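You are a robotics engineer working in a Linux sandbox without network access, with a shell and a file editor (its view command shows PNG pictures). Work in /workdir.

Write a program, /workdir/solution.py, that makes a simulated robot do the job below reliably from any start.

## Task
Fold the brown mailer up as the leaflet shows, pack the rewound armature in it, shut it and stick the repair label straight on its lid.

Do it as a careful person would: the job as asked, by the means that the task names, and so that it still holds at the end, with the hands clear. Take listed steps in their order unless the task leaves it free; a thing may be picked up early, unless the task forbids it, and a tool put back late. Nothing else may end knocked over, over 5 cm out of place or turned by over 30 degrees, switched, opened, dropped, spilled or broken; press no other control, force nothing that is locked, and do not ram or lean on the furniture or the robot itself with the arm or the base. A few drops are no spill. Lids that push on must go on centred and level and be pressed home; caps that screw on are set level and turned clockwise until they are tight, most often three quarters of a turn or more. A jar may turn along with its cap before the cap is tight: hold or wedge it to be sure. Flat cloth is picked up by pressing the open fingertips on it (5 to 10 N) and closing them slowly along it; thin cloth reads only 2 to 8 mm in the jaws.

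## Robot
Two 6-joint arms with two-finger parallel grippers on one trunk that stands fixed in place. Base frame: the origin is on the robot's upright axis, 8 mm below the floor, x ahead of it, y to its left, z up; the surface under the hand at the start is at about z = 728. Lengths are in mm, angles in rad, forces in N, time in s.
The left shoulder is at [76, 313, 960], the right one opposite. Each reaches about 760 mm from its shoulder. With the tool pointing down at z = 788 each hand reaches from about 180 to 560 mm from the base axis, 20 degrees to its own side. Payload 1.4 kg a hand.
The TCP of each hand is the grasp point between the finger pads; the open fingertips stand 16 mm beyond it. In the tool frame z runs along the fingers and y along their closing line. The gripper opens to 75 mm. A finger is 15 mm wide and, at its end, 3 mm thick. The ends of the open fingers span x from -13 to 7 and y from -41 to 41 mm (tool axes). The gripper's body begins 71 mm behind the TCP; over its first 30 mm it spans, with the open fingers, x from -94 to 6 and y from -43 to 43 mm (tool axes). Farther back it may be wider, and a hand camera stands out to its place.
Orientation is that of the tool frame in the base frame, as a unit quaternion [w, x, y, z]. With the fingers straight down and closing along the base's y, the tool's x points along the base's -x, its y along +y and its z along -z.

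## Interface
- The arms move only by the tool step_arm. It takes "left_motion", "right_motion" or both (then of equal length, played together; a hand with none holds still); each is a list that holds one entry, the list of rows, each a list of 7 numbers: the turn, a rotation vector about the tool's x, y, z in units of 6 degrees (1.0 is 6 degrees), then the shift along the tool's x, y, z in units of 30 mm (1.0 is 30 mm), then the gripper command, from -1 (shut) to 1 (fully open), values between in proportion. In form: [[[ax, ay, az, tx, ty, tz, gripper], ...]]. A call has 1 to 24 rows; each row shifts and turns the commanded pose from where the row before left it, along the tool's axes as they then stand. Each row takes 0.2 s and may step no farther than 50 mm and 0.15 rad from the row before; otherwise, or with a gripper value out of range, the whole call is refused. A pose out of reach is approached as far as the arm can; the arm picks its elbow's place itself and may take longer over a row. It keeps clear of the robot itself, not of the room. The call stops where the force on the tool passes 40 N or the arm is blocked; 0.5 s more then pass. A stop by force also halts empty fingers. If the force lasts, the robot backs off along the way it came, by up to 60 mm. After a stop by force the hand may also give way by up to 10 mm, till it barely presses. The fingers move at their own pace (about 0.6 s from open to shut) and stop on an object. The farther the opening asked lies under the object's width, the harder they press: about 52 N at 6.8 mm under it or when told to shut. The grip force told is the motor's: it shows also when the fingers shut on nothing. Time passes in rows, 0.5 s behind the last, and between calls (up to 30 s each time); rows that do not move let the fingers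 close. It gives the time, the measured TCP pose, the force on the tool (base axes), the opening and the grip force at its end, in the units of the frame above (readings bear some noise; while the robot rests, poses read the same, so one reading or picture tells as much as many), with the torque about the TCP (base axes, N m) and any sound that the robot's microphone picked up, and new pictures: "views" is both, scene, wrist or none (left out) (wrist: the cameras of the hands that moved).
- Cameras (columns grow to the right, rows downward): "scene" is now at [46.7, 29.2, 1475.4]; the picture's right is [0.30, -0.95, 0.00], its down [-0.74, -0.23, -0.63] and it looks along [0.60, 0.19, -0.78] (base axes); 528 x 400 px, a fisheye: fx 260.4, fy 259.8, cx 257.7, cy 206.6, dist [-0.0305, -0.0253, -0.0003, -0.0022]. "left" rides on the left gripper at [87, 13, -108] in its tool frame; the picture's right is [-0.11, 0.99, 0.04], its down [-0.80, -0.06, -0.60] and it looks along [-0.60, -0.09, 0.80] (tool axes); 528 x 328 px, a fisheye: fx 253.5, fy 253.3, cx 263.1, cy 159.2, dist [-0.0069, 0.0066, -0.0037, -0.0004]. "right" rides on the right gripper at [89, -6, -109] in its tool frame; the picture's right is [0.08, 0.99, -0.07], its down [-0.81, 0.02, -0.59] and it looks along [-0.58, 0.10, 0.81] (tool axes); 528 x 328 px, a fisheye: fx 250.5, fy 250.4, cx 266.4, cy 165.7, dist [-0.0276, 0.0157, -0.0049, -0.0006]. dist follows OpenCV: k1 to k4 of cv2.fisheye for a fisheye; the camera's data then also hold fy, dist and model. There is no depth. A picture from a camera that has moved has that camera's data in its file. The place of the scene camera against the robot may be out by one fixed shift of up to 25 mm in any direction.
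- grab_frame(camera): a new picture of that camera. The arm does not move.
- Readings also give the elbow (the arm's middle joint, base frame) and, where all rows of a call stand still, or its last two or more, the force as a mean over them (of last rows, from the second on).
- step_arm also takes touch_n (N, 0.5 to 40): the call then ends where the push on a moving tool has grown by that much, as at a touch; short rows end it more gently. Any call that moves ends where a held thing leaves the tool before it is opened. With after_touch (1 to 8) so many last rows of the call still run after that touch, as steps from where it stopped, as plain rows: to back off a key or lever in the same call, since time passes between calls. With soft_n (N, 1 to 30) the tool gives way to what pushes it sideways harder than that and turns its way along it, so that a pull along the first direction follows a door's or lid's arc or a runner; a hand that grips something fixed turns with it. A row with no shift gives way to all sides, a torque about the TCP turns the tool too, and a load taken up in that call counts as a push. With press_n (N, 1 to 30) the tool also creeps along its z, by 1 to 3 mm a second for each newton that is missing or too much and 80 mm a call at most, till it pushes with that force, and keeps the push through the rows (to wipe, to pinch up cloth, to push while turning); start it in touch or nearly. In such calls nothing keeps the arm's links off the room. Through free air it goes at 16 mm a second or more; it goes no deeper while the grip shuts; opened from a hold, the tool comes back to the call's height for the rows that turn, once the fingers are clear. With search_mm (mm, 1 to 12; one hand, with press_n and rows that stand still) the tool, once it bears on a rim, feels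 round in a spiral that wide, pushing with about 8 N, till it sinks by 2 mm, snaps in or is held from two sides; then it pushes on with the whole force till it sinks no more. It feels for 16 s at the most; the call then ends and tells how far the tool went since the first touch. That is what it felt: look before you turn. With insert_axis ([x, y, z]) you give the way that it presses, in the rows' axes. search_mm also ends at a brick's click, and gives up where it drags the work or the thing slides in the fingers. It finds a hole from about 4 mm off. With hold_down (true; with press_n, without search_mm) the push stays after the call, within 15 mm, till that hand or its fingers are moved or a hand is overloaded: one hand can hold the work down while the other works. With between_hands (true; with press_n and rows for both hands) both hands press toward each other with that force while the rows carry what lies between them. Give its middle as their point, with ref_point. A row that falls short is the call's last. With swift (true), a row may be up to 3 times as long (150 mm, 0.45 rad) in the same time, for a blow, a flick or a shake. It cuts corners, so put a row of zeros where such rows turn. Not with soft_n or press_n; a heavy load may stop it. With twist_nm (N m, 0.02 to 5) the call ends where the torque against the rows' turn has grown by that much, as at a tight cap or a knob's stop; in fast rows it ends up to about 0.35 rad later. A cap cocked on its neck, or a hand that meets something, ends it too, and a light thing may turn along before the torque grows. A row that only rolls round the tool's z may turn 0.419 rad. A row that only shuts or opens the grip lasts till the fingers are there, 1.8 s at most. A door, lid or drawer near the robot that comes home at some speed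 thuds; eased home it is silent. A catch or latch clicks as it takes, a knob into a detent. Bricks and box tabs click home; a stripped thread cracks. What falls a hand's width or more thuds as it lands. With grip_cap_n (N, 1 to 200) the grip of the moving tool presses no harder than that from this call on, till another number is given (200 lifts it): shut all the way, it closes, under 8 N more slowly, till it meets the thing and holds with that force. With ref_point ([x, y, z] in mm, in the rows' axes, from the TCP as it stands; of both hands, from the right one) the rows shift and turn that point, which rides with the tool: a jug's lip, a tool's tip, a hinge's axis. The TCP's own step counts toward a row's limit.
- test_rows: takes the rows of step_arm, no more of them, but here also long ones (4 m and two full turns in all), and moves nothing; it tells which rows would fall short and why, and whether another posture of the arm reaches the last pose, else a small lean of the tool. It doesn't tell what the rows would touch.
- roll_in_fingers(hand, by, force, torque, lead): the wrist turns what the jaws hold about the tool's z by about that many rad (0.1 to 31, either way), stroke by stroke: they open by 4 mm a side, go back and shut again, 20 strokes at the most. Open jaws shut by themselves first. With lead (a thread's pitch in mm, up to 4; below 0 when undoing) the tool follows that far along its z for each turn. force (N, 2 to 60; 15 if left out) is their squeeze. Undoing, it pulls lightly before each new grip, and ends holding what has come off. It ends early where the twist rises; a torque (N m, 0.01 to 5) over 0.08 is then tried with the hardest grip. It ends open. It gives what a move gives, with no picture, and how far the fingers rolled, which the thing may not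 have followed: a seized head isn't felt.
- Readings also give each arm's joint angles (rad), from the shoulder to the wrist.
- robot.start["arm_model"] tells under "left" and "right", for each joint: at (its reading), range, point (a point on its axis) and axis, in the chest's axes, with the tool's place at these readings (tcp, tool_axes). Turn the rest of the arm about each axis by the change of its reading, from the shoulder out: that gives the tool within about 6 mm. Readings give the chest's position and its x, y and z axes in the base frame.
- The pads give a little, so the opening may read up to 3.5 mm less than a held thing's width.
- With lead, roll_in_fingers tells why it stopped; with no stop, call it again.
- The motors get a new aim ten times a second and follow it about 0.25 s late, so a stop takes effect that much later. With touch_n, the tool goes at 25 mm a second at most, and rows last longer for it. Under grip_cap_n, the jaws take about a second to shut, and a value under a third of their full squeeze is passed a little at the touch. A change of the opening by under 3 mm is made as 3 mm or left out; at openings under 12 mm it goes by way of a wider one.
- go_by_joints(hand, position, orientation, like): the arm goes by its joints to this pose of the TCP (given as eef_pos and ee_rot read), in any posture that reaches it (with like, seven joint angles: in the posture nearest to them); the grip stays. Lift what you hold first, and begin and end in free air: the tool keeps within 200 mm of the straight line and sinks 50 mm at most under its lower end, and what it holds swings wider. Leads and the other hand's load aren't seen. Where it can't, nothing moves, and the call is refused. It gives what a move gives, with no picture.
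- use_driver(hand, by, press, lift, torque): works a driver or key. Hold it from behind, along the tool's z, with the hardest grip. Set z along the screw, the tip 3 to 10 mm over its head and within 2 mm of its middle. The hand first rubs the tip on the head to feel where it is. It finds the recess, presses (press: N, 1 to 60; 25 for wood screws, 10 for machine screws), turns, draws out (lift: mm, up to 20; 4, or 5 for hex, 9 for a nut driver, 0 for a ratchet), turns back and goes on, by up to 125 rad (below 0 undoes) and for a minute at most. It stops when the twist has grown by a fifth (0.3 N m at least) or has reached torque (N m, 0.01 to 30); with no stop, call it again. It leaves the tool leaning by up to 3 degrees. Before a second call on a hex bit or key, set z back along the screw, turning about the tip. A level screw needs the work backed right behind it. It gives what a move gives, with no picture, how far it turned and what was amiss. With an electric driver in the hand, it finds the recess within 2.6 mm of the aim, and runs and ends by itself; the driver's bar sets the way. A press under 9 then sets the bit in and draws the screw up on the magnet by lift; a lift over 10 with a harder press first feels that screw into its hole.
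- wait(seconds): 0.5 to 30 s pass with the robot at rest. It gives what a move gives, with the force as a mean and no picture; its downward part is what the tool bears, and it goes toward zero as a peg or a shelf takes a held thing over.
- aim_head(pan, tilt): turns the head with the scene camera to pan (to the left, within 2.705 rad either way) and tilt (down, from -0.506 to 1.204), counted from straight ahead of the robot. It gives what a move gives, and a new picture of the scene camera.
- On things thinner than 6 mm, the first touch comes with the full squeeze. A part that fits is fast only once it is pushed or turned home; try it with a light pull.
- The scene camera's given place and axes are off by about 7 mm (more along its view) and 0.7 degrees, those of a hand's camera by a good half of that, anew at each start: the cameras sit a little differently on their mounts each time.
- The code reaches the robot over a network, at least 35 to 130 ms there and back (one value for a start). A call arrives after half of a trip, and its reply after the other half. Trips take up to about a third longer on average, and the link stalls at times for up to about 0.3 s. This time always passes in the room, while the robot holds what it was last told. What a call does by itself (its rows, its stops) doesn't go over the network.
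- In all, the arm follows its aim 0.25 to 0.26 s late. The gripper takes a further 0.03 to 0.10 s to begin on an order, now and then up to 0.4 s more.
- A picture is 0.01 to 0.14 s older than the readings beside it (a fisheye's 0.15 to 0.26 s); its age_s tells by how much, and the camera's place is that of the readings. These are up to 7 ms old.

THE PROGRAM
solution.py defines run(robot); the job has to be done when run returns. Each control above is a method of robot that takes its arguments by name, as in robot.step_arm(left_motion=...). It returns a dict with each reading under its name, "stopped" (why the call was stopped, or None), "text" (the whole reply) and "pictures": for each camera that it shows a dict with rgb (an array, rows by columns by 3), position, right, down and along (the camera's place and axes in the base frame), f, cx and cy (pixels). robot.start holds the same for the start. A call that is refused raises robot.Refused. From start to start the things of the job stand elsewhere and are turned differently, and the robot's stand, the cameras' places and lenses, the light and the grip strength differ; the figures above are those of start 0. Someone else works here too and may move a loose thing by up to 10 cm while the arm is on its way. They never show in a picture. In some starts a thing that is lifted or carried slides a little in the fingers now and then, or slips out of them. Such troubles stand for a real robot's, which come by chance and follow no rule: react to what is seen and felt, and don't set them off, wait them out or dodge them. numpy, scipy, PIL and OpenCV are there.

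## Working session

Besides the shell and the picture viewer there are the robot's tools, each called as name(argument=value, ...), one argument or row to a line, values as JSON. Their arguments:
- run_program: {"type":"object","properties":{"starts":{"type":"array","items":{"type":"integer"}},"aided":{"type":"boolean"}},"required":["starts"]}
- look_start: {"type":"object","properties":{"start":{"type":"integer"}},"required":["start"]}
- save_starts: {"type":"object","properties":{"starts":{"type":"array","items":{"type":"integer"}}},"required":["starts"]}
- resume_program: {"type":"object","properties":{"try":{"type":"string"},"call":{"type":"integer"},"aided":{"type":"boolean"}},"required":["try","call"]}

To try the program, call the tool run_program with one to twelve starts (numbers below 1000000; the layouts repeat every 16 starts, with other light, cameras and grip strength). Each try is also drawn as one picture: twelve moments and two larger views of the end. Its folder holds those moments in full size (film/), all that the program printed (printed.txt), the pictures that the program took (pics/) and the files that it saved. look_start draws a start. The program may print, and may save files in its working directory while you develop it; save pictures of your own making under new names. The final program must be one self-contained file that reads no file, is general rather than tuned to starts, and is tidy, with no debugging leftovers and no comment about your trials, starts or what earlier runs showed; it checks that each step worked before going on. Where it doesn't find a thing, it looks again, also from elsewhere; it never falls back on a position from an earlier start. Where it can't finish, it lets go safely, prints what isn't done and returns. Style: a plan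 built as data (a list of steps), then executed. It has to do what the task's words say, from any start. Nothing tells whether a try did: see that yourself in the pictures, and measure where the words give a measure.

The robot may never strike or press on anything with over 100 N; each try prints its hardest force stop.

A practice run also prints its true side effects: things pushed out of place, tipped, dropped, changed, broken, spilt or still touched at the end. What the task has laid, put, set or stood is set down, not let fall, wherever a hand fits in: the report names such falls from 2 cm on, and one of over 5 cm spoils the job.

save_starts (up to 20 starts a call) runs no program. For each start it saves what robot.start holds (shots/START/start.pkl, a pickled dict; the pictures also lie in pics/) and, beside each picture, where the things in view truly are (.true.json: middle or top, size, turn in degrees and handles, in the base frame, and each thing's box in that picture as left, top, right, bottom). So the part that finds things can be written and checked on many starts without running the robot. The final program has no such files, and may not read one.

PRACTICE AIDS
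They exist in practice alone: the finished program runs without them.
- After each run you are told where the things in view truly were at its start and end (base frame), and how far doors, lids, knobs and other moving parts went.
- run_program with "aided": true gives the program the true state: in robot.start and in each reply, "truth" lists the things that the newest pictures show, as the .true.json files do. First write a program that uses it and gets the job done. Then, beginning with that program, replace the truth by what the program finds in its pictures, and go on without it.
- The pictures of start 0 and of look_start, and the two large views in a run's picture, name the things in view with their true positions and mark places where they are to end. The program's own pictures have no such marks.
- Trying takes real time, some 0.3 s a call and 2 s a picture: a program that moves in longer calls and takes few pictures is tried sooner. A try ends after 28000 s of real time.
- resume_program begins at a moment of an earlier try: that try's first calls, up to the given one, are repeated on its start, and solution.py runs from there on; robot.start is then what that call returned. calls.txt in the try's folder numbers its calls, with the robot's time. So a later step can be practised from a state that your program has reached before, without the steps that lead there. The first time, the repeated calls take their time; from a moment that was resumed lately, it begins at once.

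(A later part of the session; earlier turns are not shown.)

View /workdir/tmp/a.png

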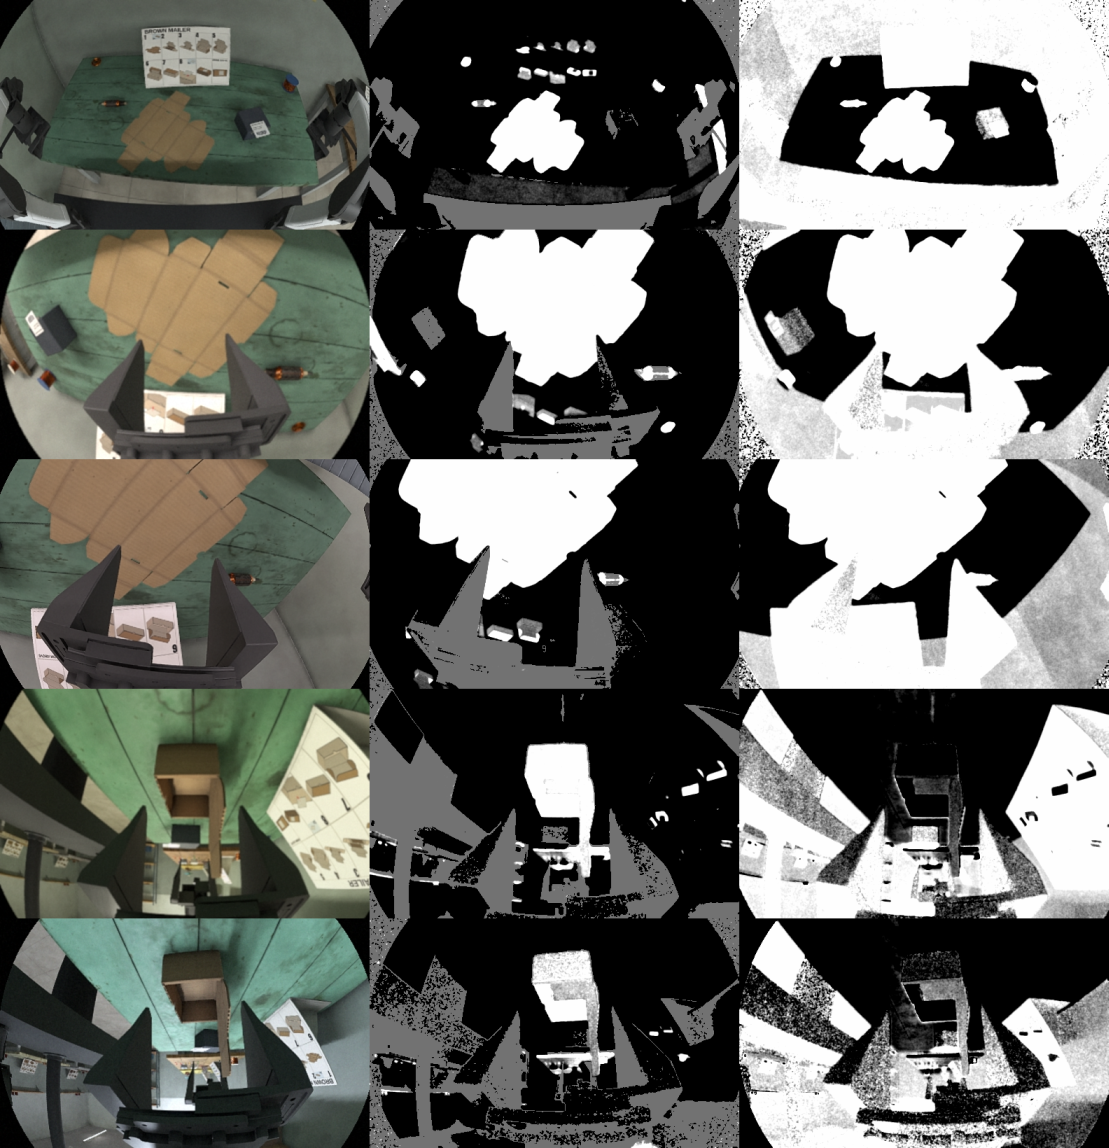

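```bash
cd /workdir && wc -l src/*.py && cat src/a_base.py src/b_arm.py
```

```text
   111 src/a_base.py
   257 src/b_arm.py
    81 src/c_mailer.py
   187 src/d_vision.py
   107 src/e_track.py
   108 src/f_things.py
   166 src/g_job.py
   156 src/h_place.py
   199 src/i_walls.py
   183 src/j_sides.py
   136 src/k_pack.py
   173 src/l_lid.py
   238 src/m_label.py
    53 src/z_plan.py
  2155 total
"""Fold a roll-end mailer, pack an armature in it, shut it and label its lid.

Lengths are in mm, forces in N; angles are in degrees unless they are joint angles or rotation vectors.
The mailer's own frame has its origin on the bench under the middle of its floor, x along its length,
y toward the lid and z up.
"""
import math
import re
from collections import defaultdict, namedtuple
from contextlib import suppress

import cv2
import numpy as np
from scipy import ndimage
from scipy.optimize import least_squares

X, Y, Z = np.eye(3)
ZERO = np.zeros(3)


class Trouble(Exception):
    """A step did not work."""


# ---------------------------------------------------------------- geometry

def vec(*values):
    return np.array(values, float)


def norm(v):
    return float(np.linalg.norm(v))


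def unit(v):
    return np.asarray(v, float) / norm(v)


def sin(degrees):
    return math.sin(math.radians(degrees))


def cos(degrees):
    return math.cos(math.radians(degrees))


def bearing(v):
    return math.degrees(math.atan2(v[1], v[0]))


def wrap(degrees, period=360.0):
    return (degrees + period / 2) % period - period / 2


def rotation(rotvec):
    return cv2.Rodrigues(np.asarray(rotvec, float))[0]


def rotvec(matrix):
    """Rotation vector of a matrix, exact also for very small turns."""
    half = vec(matrix[2, 1] - matrix[1, 2], matrix[0, 2] - matrix[2, 0], matrix[1, 0] - matrix[0, 1]) / 2
    sine, cosine = norm(half), (np.trace(matrix) - 1) / 2
    if cosine < -0.9:
        return cv2.Rodrigues(np.ascontiguousarray(matrix))[0].ravel()
    return half * math.atan2(sine, cosine) / sine if sine > 1e-12 else half


def turn(axis, degrees):
    return rotation(unit(axis) * math.radians(degrees))


class Pose:
    """A frame: its origin p and its axes, the columns of R."""

    def __init__(self, p=ZERO, R=np.eye(3)):
        self.p, self.R = np.array(p, float), np.array(R, float)

    def __call__(self, points):
        return np.asarray(points, float) @ self.R.T + self.p

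    def __mul__(self, other):
        return Pose(self(other.p), self.R @ other.R)

    def inverse(self):
        return Pose(-self.R.T @ self.p, self.R.T)

    def nudged(self, twist):
        """Turned about its origin by twist[:3] and shifted by twist[3:]."""
        return Pose(self.p + twist[3:], rotation(twist[:3]) @ self.R)

    def twist_to(self, other):
        return np.r_[rotvec(other.R @ self.R.T), other.p - self.p]

    def toward(self, other, share):
        return self.nudged(share * self.twist_to(other))

    @property
    def yaw(self):
        return bearing(self.R[:, 0])


def flat_pose(x, y, z, yaw):
    return Pose((x, y, z), turn(Z, yaw))


def hinge(point, axis, degrees):
    """The motion of turning about a line."""
    R = turn(axis, degrees)
    return Pose(np.asarray(point, float) - R @ point, R)


# ---------------------------------------------------------------- the arms

TIP = vec(0, 0, 16)                                  # the fingertips, from the TCP
WRIST = vec(-44, 0, -200)                            # this and what follows, from the fingertips
FINGER = np.array([(x, y, z) for z, xs, ys in ((3, (-14, 8), (-2, 6)), (-87, (-94, 8), (-2, 34))) for x in xs for y in ys])
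HAND_CORNERS = np.array([(x, y, z) for x, half, z in ((6, 43, -87), (-94, 43, -87), (6, 43, -117), (-94, 43, -117),
                                                      (105, 25, -110), (105, 25, -145)) for y in (-half, half)])
HAND_HULL = np.vstack([ZERO, HAND_CORNERS[:4] / 3, HAND_CORNERS[:4] * 2 / 3, HAND_CORNERS])
SPRINGS = vec(80, 80, 80, 10, 10, 10) * 1000         # N mm per rad
STICTION = np.radians([0.15, 0.33, 0.25, 0.23, 0.32, 0.2])
ELBOW_BENT = vec(-9, -9, 0.6, -9, -9, -9)            # a straighter arm is too inexact
LINK_MASSES = vec(1.47, 0.98, 0.47, 0.4, 0.6)
# How far each term of an arm's error is expected to be from nothing.
ERROR_TERMS = {
    "zero": vec(0.01, 0.015, 0.015, 0.06, 0.05, 0.05),
    "sag": vec(0.001, 0.002, 0.002, 0.006, 0.006, 0.006),
    "play": vec(0.001, 0.001, 0.001, 0.003, 0.003, 0.004),
    "shift": vec(15, 15, 15),
    "stand": vec(0.008, 0.008, 0.004, 3, 3, 3),
    "camera": vec(0.006, 0.006, 0.006, 3, 3, 3),
}

# The robot refuses to bring these balls (x, y, z from the fingertips, radius) onto the edge of its own chest plate.
HAND_BALLS = np.array([(2, 0, -13, 55), (100, 0, -141, 54), (-31, 0, -94, 97), (-50, 0, -250, 90)])
PLATE_X, PLATE_Z = 125.0, (801.0, 848.0)

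# Where the fingertips are to be, the force that they are to exert there, their opening, and a torque (N mm).
Aim = namedtuple("Aim", "pose force gap torque", defaults=(ZERO, None, ZERO))


def between(a, b, share):
    return Aim(a.pose.toward(b.pose, share), *(u + share * (v - u) for u, v in zip(a[1:], b[1:])))


def rows_between(a, b, speed):
    twist, force = a.pose.twist_to(b.pose), b.force - a.force
    way = max(norm(twist[3:] + 1.5 * force), 240 * norm(twist[:3]), abs(b.gap - a.gap))
    return max(1, math.ceil(way / (0.2 * speed)), math.ceil(norm(force) / 3))


def subdivided(goals, speed):
    """The aims, row by row, that take the arms through the goals."""
    last, steps = {arm: arm.aim for arm in goals[0]}, []
    for goal in goals:
        goal = {arm: aim._replace(gap=last[arm].gap) if aim.gap is None else aim for arm, aim in goal.items()}
        count = max(rows_between(last[arm], aim, speed) for arm, aim in goal.items())
        steps += [{arm: between(last[arm], aim, (k + 1) / count) for arm, aim in goal.items()} for k in range(count)]
        last = goal
    return steps


def clear_of_plate(pose):
    x, _, z = pose(HAND_BALLS[:, :3]).T
    return (np.hypot(np.maximum(x - PLATE_X, 0), z - np.clip(z, *PLATE_Z)) > HAND_BALLS[:, 3]).all()


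class Arm:
    """Kinematics of one arm, with the errors between its readings and where it truly is."""

    def __init__(self, name, start):
        model = start["arm_model"][name]
        used = [i for i, (low, high) in enumerate(model["range"]) if high > low]
        chest = vec(*start["chest position"])
        self.name, self.used = name, used
        self.side = 1 if name == "left" else -1
        self.rest = vec(*model["at"])[used]
        self.low, self.high = np.array(model["range"])[used].T
        self.points = np.array(model["point"])[used] + chest
        self.axes = np.array([unit(model["axis"][i]) for i in used])
        u, _, v = np.linalg.svd(np.array(model["tool_axes"]).T)
        self.tool = Pose(model["tcp"] + chest, u @ v) * Pose(TIP)
        self.errors = {key: 0 * spread for key, spread in ERROR_TERMS.items()}
        self.q = self.rest.copy()
        self.read(start)
        self.command = self.reading
        self.aim = Aim(self.pose, ZERO, 75.0)
        self.aim_q = self.q.copy()
        self.lead = np.zeros(6)
        self.trim = np.zeros(6)

    def chain(self, q):
        """Joint points, joint axes and the fingertips' pose by the maker's model."""
        R, t, points, axes = np.eye(3), ZERO, [], []
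        for point, axis, angle in zip(self.points, self.axes, q - self.rest):
            points.append(R @ point + t)
            axes.append(R @ axis)
            R = R @ rotation(axis * angle)
            t = points[-1] - R @ point
        return np.array(points), np.array(axes), Pose(t, R) * self.tool

    def jacobian(self, q):
        points, axes, tip = self.chain(q)
        return np.c_[axes, np.cross(axes, tip.p - points)].T

    def posture(self, q):
        """What the errors depend on: gravity's torque on each joint and the joints' rates per shift of the tool."""
        points, axes, tip = self.chain(q)
        middles = np.vstack([(points[1:4] + points[2:5]) / 2, points[5], tip((-40, 0, -96))])
        moments = np.array([LINK_MASSES[max(j - 1, 0):] @ (middles[max(j - 1, 0):] - points[j]) for j in range(6)])
        torque = 0.00981 * (axes[:, 1] * moments[:, 0] - axes[:, 0] * moments[:, 1])
        return torque, np.linalg.pinv(np.c_[axes, np.cross(axes, tip.p - points)].T)[:, 3:]

    def true_pose(self, q, errors=None, posture=None):
        """Where the fingertips truly are at the joint readings q."""
        e = errors or self.errors
        torque, rates = posture or self.posture(q)
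        tip = self.chain(q + e["zero"] + e["sag"] * torque + e["play"] * np.tanh(torque / 0.05))[2]
        # The shift fades where the arm is nearly stretched.
        shift = e["shift"] * min(1.0, 0.1 / (np.abs(rates @ e["shift"]).max() + 1e-9))
        lean = rotation(e["stand"][:3])
        return Pose(self.points[0] + lean @ (tip.p - self.points[0]) + e["stand"][3:] + shift, lean @ tip.R)

    def solve(self, pose, q, true=True):
        """Joint readings near q that give the pose, and whether they do. Out of reach, the tool leans."""
        weights = vec(40, 40, 40, 1, 1, 1)
        low, high = (np.maximum(self.low + 0.04, ELBOW_BENT), self.high - 0.04) if true else (-9.0, 9.0)
        for _ in range(40):
            twist = (self.true_pose(q) if true else self.chain(q)[2]).twist_to(pose)
            if norm(twist * weights) < 0.005:
                break
            J = self.jacobian(q) * weights[:, None]
            for _ in range(3):
                step = np.linalg.solve(J.T @ J + 4 * np.eye(6), J.T @ (twist * weights))
                J[:, ((q <= low) & (step < 0)) | ((q >= high) & (step > 0))] = 0
            last, q = q, np.clip(q + step * min(1.0, 0.3 / np.abs(step).max()), low, high)
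            if np.abs(q - last).max() < 1e-5:
                break
        return q, norm(twist[:3]) < 0.01 and norm(twist[3:]) < 1.0

    def solve_afresh(self, pose):
        """The same, with the hand turned either way."""
        return max((self.solve(pose, vec(0, 0.5, 1.5, 1, 1.57, spin)) for spin in (-1.5, 1.5)), key=lambda found: found[1])

    def read(self, reply):
        w, *xyz = reply[self.name + "_ee_rot"]
        R = rotation(unit(xyz) * 2 * math.atan2(norm(xyz), w))
        self.reading = Pose(reply[self.name + "_eef_pos"], R) * Pose(TIP)
        self.q = self.solve(self.reading, vec(*reply[self.name + "_joint angles"])[self.used], true=False)[0]
        self.gap = reply[self.name + "_grip_width"]
        self.pose = self.true_pose(self.q)

    def fingers(self):
        return [self.pose((FINGER + Y * self.gap / 2) * (1, side, 1)) for side in (1, -1)]

    def links(self):
        """The corners of boxes around the hand and the links."""
        joints = [*self.chain(self.q)[0][1:], self.pose(-140 * Z)]
        cube = 45 * np.array([(x, y, z) for x in (-1, 1) for y in (-1, 1) for z in (-1, 1)])
        return [np.vstack([self.pose(HAND_CORNERS[:8]), *self.fingers()]),
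                *(np.vstack([a + cube, b + cube]) for a, b in zip(joints, joints[1:]))]

    def set_errors(self, errors):
        self.errors = errors
        self.pose = self.true_pose(self.q)
        self.aim = self.aim._replace(pose=self.true_pose(self.aim_q))

    def push(self):
        """The force that the joints' springs put on the fingertips."""
        strain = self.solve(self.command, self.q, true=False)[0] - self.q
        levers = self.jacobian(self.q)[3:].T / SPRINGS[:, None]
        return np.linalg.lstsq(levers, strain, rcond=None)[0]

    def row_to(self, aim):
        """Make aim the arm's aim; gives the row that commands it."""
        for lean in range(0, 40, 2):
            q, reached = self.solve(Pose(aim.pose.p, turn(Y, lean) @ aim.pose.R), self.aim_q)
            strain = self.jacobian(q).T @ np.r_[aim.torque, aim.force] / SPRINGS
            if clear_of_plate(self.chain(q + strain)[2]):
                break
        if not reached or lean: unreached(self, aim, q, lean)  # DEV
        self.lead = np.clip(self.lead + 2 * (q - self.aim_q), -STICTION, STICTION)
        self.trim = self.trim * math.exp(-norm(q - self.aim_q) / 0.15)
        self.aim, self.aim_q = aim, q
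        strained = np.clip(q + self.lead + self.trim + strain, self.low + 0.01, self.high - 0.01)
        step = self.command.inverse() * self.chain(strained)[2]
        step = Pose(TIP) * step * Pose(-TIP)
        spin = rotvec(step.R)
        share = min(1.0, 0.149 / (norm(spin) + 1e-9), 49.5 / (norm(step.p) + 1e-9))
        self.command = self.command * Pose(-TIP) * Pose(share * step.p, rotation(share * spin)) * Pose(TIP)
        return [float(v) for v in (*(share * spin / math.radians(6)), *(share * step.p / 30), aim.gap / 37.5 - 1)]


class Rig:
    """Both arms, moved by aims."""

    def __init__(self, robot):
        self.robot = robot
        self.left, self.right = self.arms = [Arm(name, robot.start) for name in ("left", "right")]
        self.heard = ""

    def take(self, reply):
        for arm in self.arms:
            arm.read(reply)
        self.heard += reply["text"]
        return reply

    def move(self, aims, speed=150.0, pause=0, **options):
        """Take each arm through its list of aims; the lists are played together."""
        paths = {arm: [path] if isinstance(path, Aim) else list(path) for arm, path in aims.items()}
        steps = subdivided([{arm: path[min(k, len(path) - 1)] for arm, path in paths.items()}
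                            for k in range(max(map(len, paths.values())) + pause)], speed)
        stops = 0
        while steps:
            rows = {arm.name + "_motion": [[arm.row_to(step[arm]) for step in steps[:24]]] for arm in steps[0]}
            reply = self.take(self.robot.step_arm(**rows, **options))
            if not reply["stopped"] and "short by" not in reply["text"]:
                steps = steps[24:]
                continue
            stopped(reply)  # DEV
            stops += 1
            kept = {arm: arm.aim for arm in self.arms}
            for arm in self.arms:
                self.jump(arm, arm.pose)
            # A jolt passes, and a flap that springs from the closing jaws is reported like a lost load.
            passing = re.search(r"row (\d+).*(left the tool|passed its limit)", reply["stopped"] or "")
            if not passing or stops > 2:
                raise Trouble("an arm was stopped on its way")
            steps = subdivided([{**kept, **step} for step in steps[int(passing.group(1)):] or steps[-1:]], 0.7 * speed)

    def grip(self, arm, squeeze):
        """Shut the fingers with that force, and wait until they have come to rest."""
        for _ in range(4):
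            before = arm.gap
            self.move({arm: arm.aim._replace(gap=0)}, 400, grip_cap_n=squeeze)
            if arm.gap < CARD or before - arm.gap < 0.5:
                return

    def jump(self, arm, pose):
        """Go a short way by the joints; the command is then known exactly."""
        q, _ = arm.solve(pose, arm.q)
        command = arm.chain(q)[2]
        spin = rotvec(command.R)
        quaternion = [math.cos(norm(spin) / 2), *(unit(spin) * math.sin(norm(spin) / 2))]
        like = np.zeros(7)
        like[arm.used] = q
        self.take(self.robot.go_by_joints(hand=arm.name, position=command(-TIP).tolist(),
                                          orientation=[float(v) for v in quaternion], like=like.tolist()))
        arm.command, arm.aim_q, arm.aim = command, q, Aim(pose, ZERO, arm.aim.gap)
        arm.lead, arm.trim = np.zeros(6), np.zeros(6)

    def settle(self, *arms, within=0.8, tries=4):
        """In free air, trim the commands until the fingertips are at their aims."""
        for _ in range(tries):
            off = [arm for arm in arms if norm(arm.pose.p - arm.aim.pose.p) > within]
            if not off:
                return
            for arm in off:
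                arm.trim = np.clip(arm.trim + 0.7 * (arm.aim_q - arm.q), -0.03, 0.03)
            self.move({arm: arm.aim for arm in off})


def hand(heading, pitch=0.0, roll=0.0):
    """Axes of a hand that points down. Its camera looks toward heading; pitch swings the fingertips
    forward, roll swings them to the left."""
    return turn(Z, heading) @ turn(X, roll) @ turn(Y, -pitch) @ np.diag([-1.0, 1.0, -1.0])
```

```bash
cd /workdir && cat src/c_mailer.py src/d_vision.py
```

```text
# ---------------------------------------------------------------- the mailer

CARD = 3.0                                           # thickness
FRONT_Y, BACK_Y, LID_Y, TUCK_Y, END_Y = -46.4, 46.4, 105.4, 195.2, 247.4
WING_X, EAR_X, OUTER_X, TOP_X, INNER_X, END_X = 87.0, 95.0, 98.2, 157.3, 164.0, 221.5
WALL = 58.5                                          # from a wall's crease to its upper edge

# A panel hangs on its parent by a crease through point along axis. Its outline runs clockwise in the flat blank.
Panel = namedtuple("Panel", "parent point axis outline")


def mirrored(outline):
    return [(-x, y) for x, y in reversed(outline)]


def make_panels():
    def whole(half):
        return half + mirrored(half)

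    panels = {
        "floor": Panel(None, (0, 0), X, whole([(OUTER_X, BACK_Y), (OUTER_X, FRONT_Y)])),
        "front": Panel("floor", (0, FRONT_Y), -X,
                       whole([(EAR_X, FRONT_Y), (EAR_X, -104.8), (11, -104.8), (8, -97.5), (2, -94.3)])),
        "back": Panel("floor", (0, BACK_Y), X, whole([(EAR_X, LID_Y), (EAR_X, BACK_Y)])),
        "lid": Panel("back", (0, LID_Y), X, whole([(WING_X, TUCK_Y), (WING_X, LID_Y)])),
        "tuck": Panel("lid", (0, TUCK_Y), X,
                      whole([(60, END_Y), (69, 245.5), (76, 241), (81, 234), (83, 226), (83, TUCK_Y)])),
    }
    right = {
        "outer": ("floor", OUTER_X, [(OUTER_X, 48), (TOP_X, 48), (TOP_X, -48), (OUTER_X, -48)]),
        "top": ("outer", TOP_X, [(TOP_X, 44), (INNER_X, 44), (INNER_X, -44), (TOP_X, -44)]),
        "inner": ("top", INNER_X, [(INNER_X, 43.8), (END_X, 41.5), (END_X, -41.5), (INNER_X, -43.8)]),
        "front ear": ("front", EAR_X, [(EAR_X, -49.5), (133, -49.5), (136.5, -53), (136.5, -87.5), (111, -102.3),
                                       (EAR_X, -103)]),
        "back ear": ("back", EAR_X, [(EAR_X, 103), (111, 102.3), (136.5, 87.5), (136.5, 53), (133, 49.5),
                                     (EAR_X, 49.5)]),
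        "wing": ("lid", WING_X, [(WING_X, 187.5), (137, 171), (137, 146), (129, 134.5), (119, 123.5), (108, 115),
                                 (97, 110), (WING_X, 108)]),
    }
    for side in (1, -1):
        for name, (parent, x, outline) in right.items():
            panels[name, side] = Panel((parent, side) if parent in right else parent, (side * x, 0), -side * Y,
                                       outline if side > 0 else mirrored(outline))
    return panels


PANELS = make_panels()


def panel_poses(folds):
    """For each panel the motion that takes it from the flat blank to its place; folds holds the creases' angles."""
    poses = {None: Pose()}
    for name, panel in PANELS.items():
        poses[name] = poses[panel.parent] * hinge((*panel.point, CARD / 2), panel.axis, folds.get(name, 0.0))
    del poses[None]
    return poses


def outline_marks(outline, step):
    """Points along a clockwise outline, and their outward normals."""
    corners, points, normals = np.c_[outline, np.zeros(len(outline))], [], []
    for a, b in zip(corners, np.roll(corners, -1, axis=0)):
        count = int(norm(b - a) // step)
        points += [a + (b - a) * (k + 0.5) / count for k in range(count)]
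        normals += [unit(np.cross(Z, b - a))] * count
    return np.array(points), np.array(normals)


def edge_marks(name):
    """The marks of a panel in the flat blank, and which of them lie on a free edge."""
    points, normals = outline_marks(PANELS[name].outline, 4)
    free = [all(cv2.pointPolygonTest(np.float32(panel.outline), (float(x), float(y)), False) < 0
                for panel in PANELS.values()) for x, y, _ in points + 4 * normals]
    return points + CARD / 2 * Z, normals, np.array(free)


MARKS = {name: edge_marks(name) for name in PANELS}
BLANK_POINTS = np.vstack([points[free] for points, _, free in MARKS.values()])
BLANK_NORMALS = np.vstack([normals[free] for _, normals, free in MARKS.values()])


# ---------------------------------------------------------------- pictures

class View:
    """A picture, and the pose (right, down, along) of the camera that took it."""

    def __init__(self, picture):
        self.rgb = np.ascontiguousarray(picture["rgb"])
        self.smooth = cv2.GaussianBlur(self.rgb.astype(np.float32), (0, 0), 0.6)
        self.focus, self.middle = vec(picture["f"], picture["fy"]), vec(picture["cx"], picture["cy"])
        self.lens = np.r_[np.asarray(picture["dist"])[::-1], 1.0]
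        u, _, v = np.linalg.svd(np.c_[picture["right"], picture["down"], picture["along"]])
        self.pose = self.told = Pose(picture["position"], u @ v)
        red, green, blue = np.moveaxis(np.log(self.smooth + 4), 2, 0)
        self.tints = np.array([red - blue, red - green, green])    # how warm, how red and how light each pixel is
        self.green = None                                          # 1 on the bench, 0 on what is grey
        self.fingers, self.links = [], []                          # the corners of what of the robot is in view

    def project(self, points, pose=None):
        pose = pose or self.pose
        local = (np.asarray(points, float) - pose.p) @ pose.R
        across = np.hypot(local[..., 0], local[..., 1]) + 1e-9
        angle = np.arctan2(across, local[..., 2])
        radius = angle * np.polyval(self.lens, np.minimum(angle, 1.3) ** 2)
        return self.middle + self.focus * local[..., :2] * (radius / across)[..., None]

    def rays(self, pixels):
        flat = (np.asarray(pixels, float) - self.middle) / self.focus
        angle = radius = np.linalg.norm(flat, axis=-1, keepdims=True) + 1e-9
        for _ in range(12):
            angle = radius / np.polyval(self.lens, np.minimum(angle, 1.3) ** 2)
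        return np.concatenate([flat * np.sin(angle) / radius, np.cos(angle)], axis=-1) @ self.pose.R.T

    def on_level(self, pixels, z):
        rays = self.rays(pixels)
        return self.pose.p + rays * (z - self.pose.p[2]) / rays[..., 2:]

    def sample(self, pixels, image=None):
        pixels = np.asarray(pixels, np.float32)
        return cv2.remap(self.smooth if image is None else image, pixels[..., 0], pixels[..., 1], cv2.INTER_LINEAR)

    def bench_tints(self):
        """The usual tints of the greenest pixels, which show the bench."""
        warm, red, light = self.tints
        green = np.where(light > np.log(35), np.minimum(-red, warm - red + 0.1), -1)
        return np.median(self.tints[:, green > np.percentile(green, 98) - 0.12], axis=1)

    def foot_tints(self):
        middle = self.rgb.shape[1] // 2
        return np.median(self.tints[:, -30:, middle - 50:middle + 50], axis=(1, 2))

    def balance(self, grey, bench):
        """Count the colours from the tints of grey and in measure of the bench's, and the light from the bench's."""
        self.tints -= np.float32([*grey, self.bench_tints()[2]])[:, None, None]
        warm, red, _ = self.tints
        self.green = (warm / 2 - red) / max(bench[0] / 2 - bench[1], 0.1)
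        red *= np.where(red < 0, -0.3 / min(bench[1], -0.12), 1)


# Evidence of a stuff in a view: 1 where it shows, -1 where it does not.

def all_of(*tests):
    return np.float32(np.clip(np.minimum.reduce(tests), -1, 1))


def card(view):
    """About 0 on the dark hands, which may hide the card."""
    warm, red, light = view.tints
    brown = all_of((warm - 0.22) / 0.08, (red + 0.06) / 0.08)
    return np.where((red > -0.18) & (light < -0.45) & (brown < 0), 0.1 * brown, brown)


def not_bench(view):
    return all_of((view.tints[1] + 0.12) / 0.08)


def copper(view):
    warm, red, _ = view.tints
    return all_of((warm - 0.35) / 0.25, (red - 0.1) / 0.2)


def colourless(view):
    return all_of((0.52 - view.green) / 0.25, (0.27 - view.tints[0]) / 0.08)


def paper(view):
    return all_of((view.tints[2] + 0.05) / 0.2, colourless(view))


def slate(view):
    return all_of((-0.1 - view.tints[2]) / 0.12, colourless(view))


def dark_grey(view):
    _, red, light = view.tints
    return all_of((-0.3 - light) / 0.15, (red + 0.2) / 0.08)


def metal(view):
    """Steel or copper, against card; 0 where it does not show."""
    _, red, light = view.tints
    return (1 + all_of(np.maximum(colourless(view), (red - 0.55) / 0.1), (light + 2.3) / 0.3)) / 2


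def peak_of(scores):
    """For each row the place of its highest score, between the columns, and whether that is a true peak."""
    best = scores.argmax(axis=1)
    rows, k = np.arange(len(best)), np.clip(best, 1, scores.shape[1] - 2)
    before, at, after = scores[rows, k - 1], scores[rows, k], scores[rows, k + 1]
    return k + np.clip((before - after) / (2 * (before - 2 * at + after) - 1e-9), -0.5, 0.5), k == best


def across_edges(view, pose, points, normals, along):
    """The pixels of edge points and the unit directions in the picture that lead outward across the edge."""
    pixels = view.project(points, pose)
    tangents = view.project(points + along, pose) - pixels
    across = np.c_[-tangents[:, 1], tangents[:, 0]] / (np.linalg.norm(tangents, axis=1, keepdims=True) + 1e-9)
    outward = ((view.project(points + normals, pose) - pixels) * across).sum(axis=1)
    return pixels, across * np.sign(outward)[:, None]


# A camera's pose in the mailer's frame, the weights of a twist away from it, and the share of the outline found.
Sighting = namedtuple("Sighting", "pose weights found")


def sight_blank(view, box, doubt=(0.1, 0.1, 0.1, 30, 30, 30)):
    """Fit the camera's pose to the outline of the flat blank, which is expected at box."""
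    pose = guess = box.inverse() * view.pose
    _, red, light = view.tints
    layers = np.dstack([card(view), not_bench(view), np.float32(np.expm1(red + 0.05) * np.exp(light))])
    for reach in (20, 12, 7, 4, 3):
        # An edge that faces the camera shows down to the bench; any other ends at the card's top.
        facing = ((pose.p - BLANK_POINTS) * BLANK_NORMALS).sum(axis=1) > 0
        points = BLANK_POINTS + np.where(facing, -CARD / 2, CARD / 2)[:, None] * Z
        pixels, across = across_edges(view, pose, points, BLANK_NORMALS, np.cross(BLANK_NORMALS, Z))
        steps = np.arange(-reach - 3, reach + 3.01, 0.5)
        profiles = view.sample(pixels[:, None] + steps[None, :, None] * across[:, None], layers)
        brown, other, tint = np.moveaxis(profiles, 2, 0)
        card_to_bench = (brown[:, :-12] > 0.2) & (other[:, 12:] < -0.2)
        scores = np.where(card_to_bench, tint[:, 4:-8] - tint[:, 8:-4], 0)
        place, good = peak_of(scores)
        good &= scores.max(axis=1) > 0.06
        edges = (pixels + (steps[6] + 0.5 * place)[:, None] * across)[good]

        def misses(twist):
            moved = pose.nudged(twist)
            return np.r_[((view.project(points[good], moved) - edges) * across[good]).sum(axis=1),
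                         guess.twist_to(moved) / doubt]

        fit = least_squares(misses, np.zeros(6), loss="cauchy", f_scale=max(0.5, reach / 5),
                            x_scale=(0.01, 0.01, 0.01, 2, 2, 2))
        pose = pose.nudged(fit.x)
    spread = 0.3 * np.linalg.pinv(fit.jac.T @ fit.jac) + np.diag(vec(0.0015, 0.0015, 0.0015, 0.4, 0.4, 0.4) ** 2)
    return Sighting(pose, np.linalg.cholesky(np.linalg.inv(spread)).T, np.sum(abs(fit.fun[:-6]) < 1) / len(points))


# One look at the blank by a hand's camera: the joint readings, the camera's told place on the hand, what it saw.
Shot = namedtuple("Shot", "arm q mount sighting")


def mounted(tip, mount, error):
    return tip * mount.nudged(error)


def fit_errors(arms, shots, box):
    """The blank's pose and the arms' errors that explain the shots, and the misfit that is left."""
    spreads = np.concatenate(list(ERROR_TERMS.values()))
    cuts = np.cumsum([len(spread) for spread in ERROR_TERMS.values()])[:-1]
    postures = [shot.arm.posture(shot.q) for shot in shots]

    def unpack(x):
        errors = {arm: dict(zip(ERROR_TERMS, np.split(part * spreads, cuts)))
                  for arm, part in zip(arms, np.split(x[4:], len(arms)))}
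        return flat_pose(*(np.r_[box.p, box.yaw] + x[:4] * (20, 20, 10, 3))), errors

    def misses(x):
        place, errors = unpack(x)
        out = [x]
        for (arm, q, mount, sighting), posture in zip(shots, postures):
            camera = mounted(arm.true_pose(q, errors[arm], posture), mount, errors[arm]["camera"])
            out.append(sighting.weights @ sighting.pose.twist_to(place.inverse() * camera))
        return np.concatenate(out)

    fit = least_squares(misses, np.zeros(4 + len(arms) * len(spreads)), loss="soft_l1", f_scale=2.0, max_nfev=12)
    fit_errors.last = fit, unpack  # DEV
    return *unpack(fit.x), float(np.sqrt(np.mean(fit.fun[len(fit.x):] ** 2)))
```

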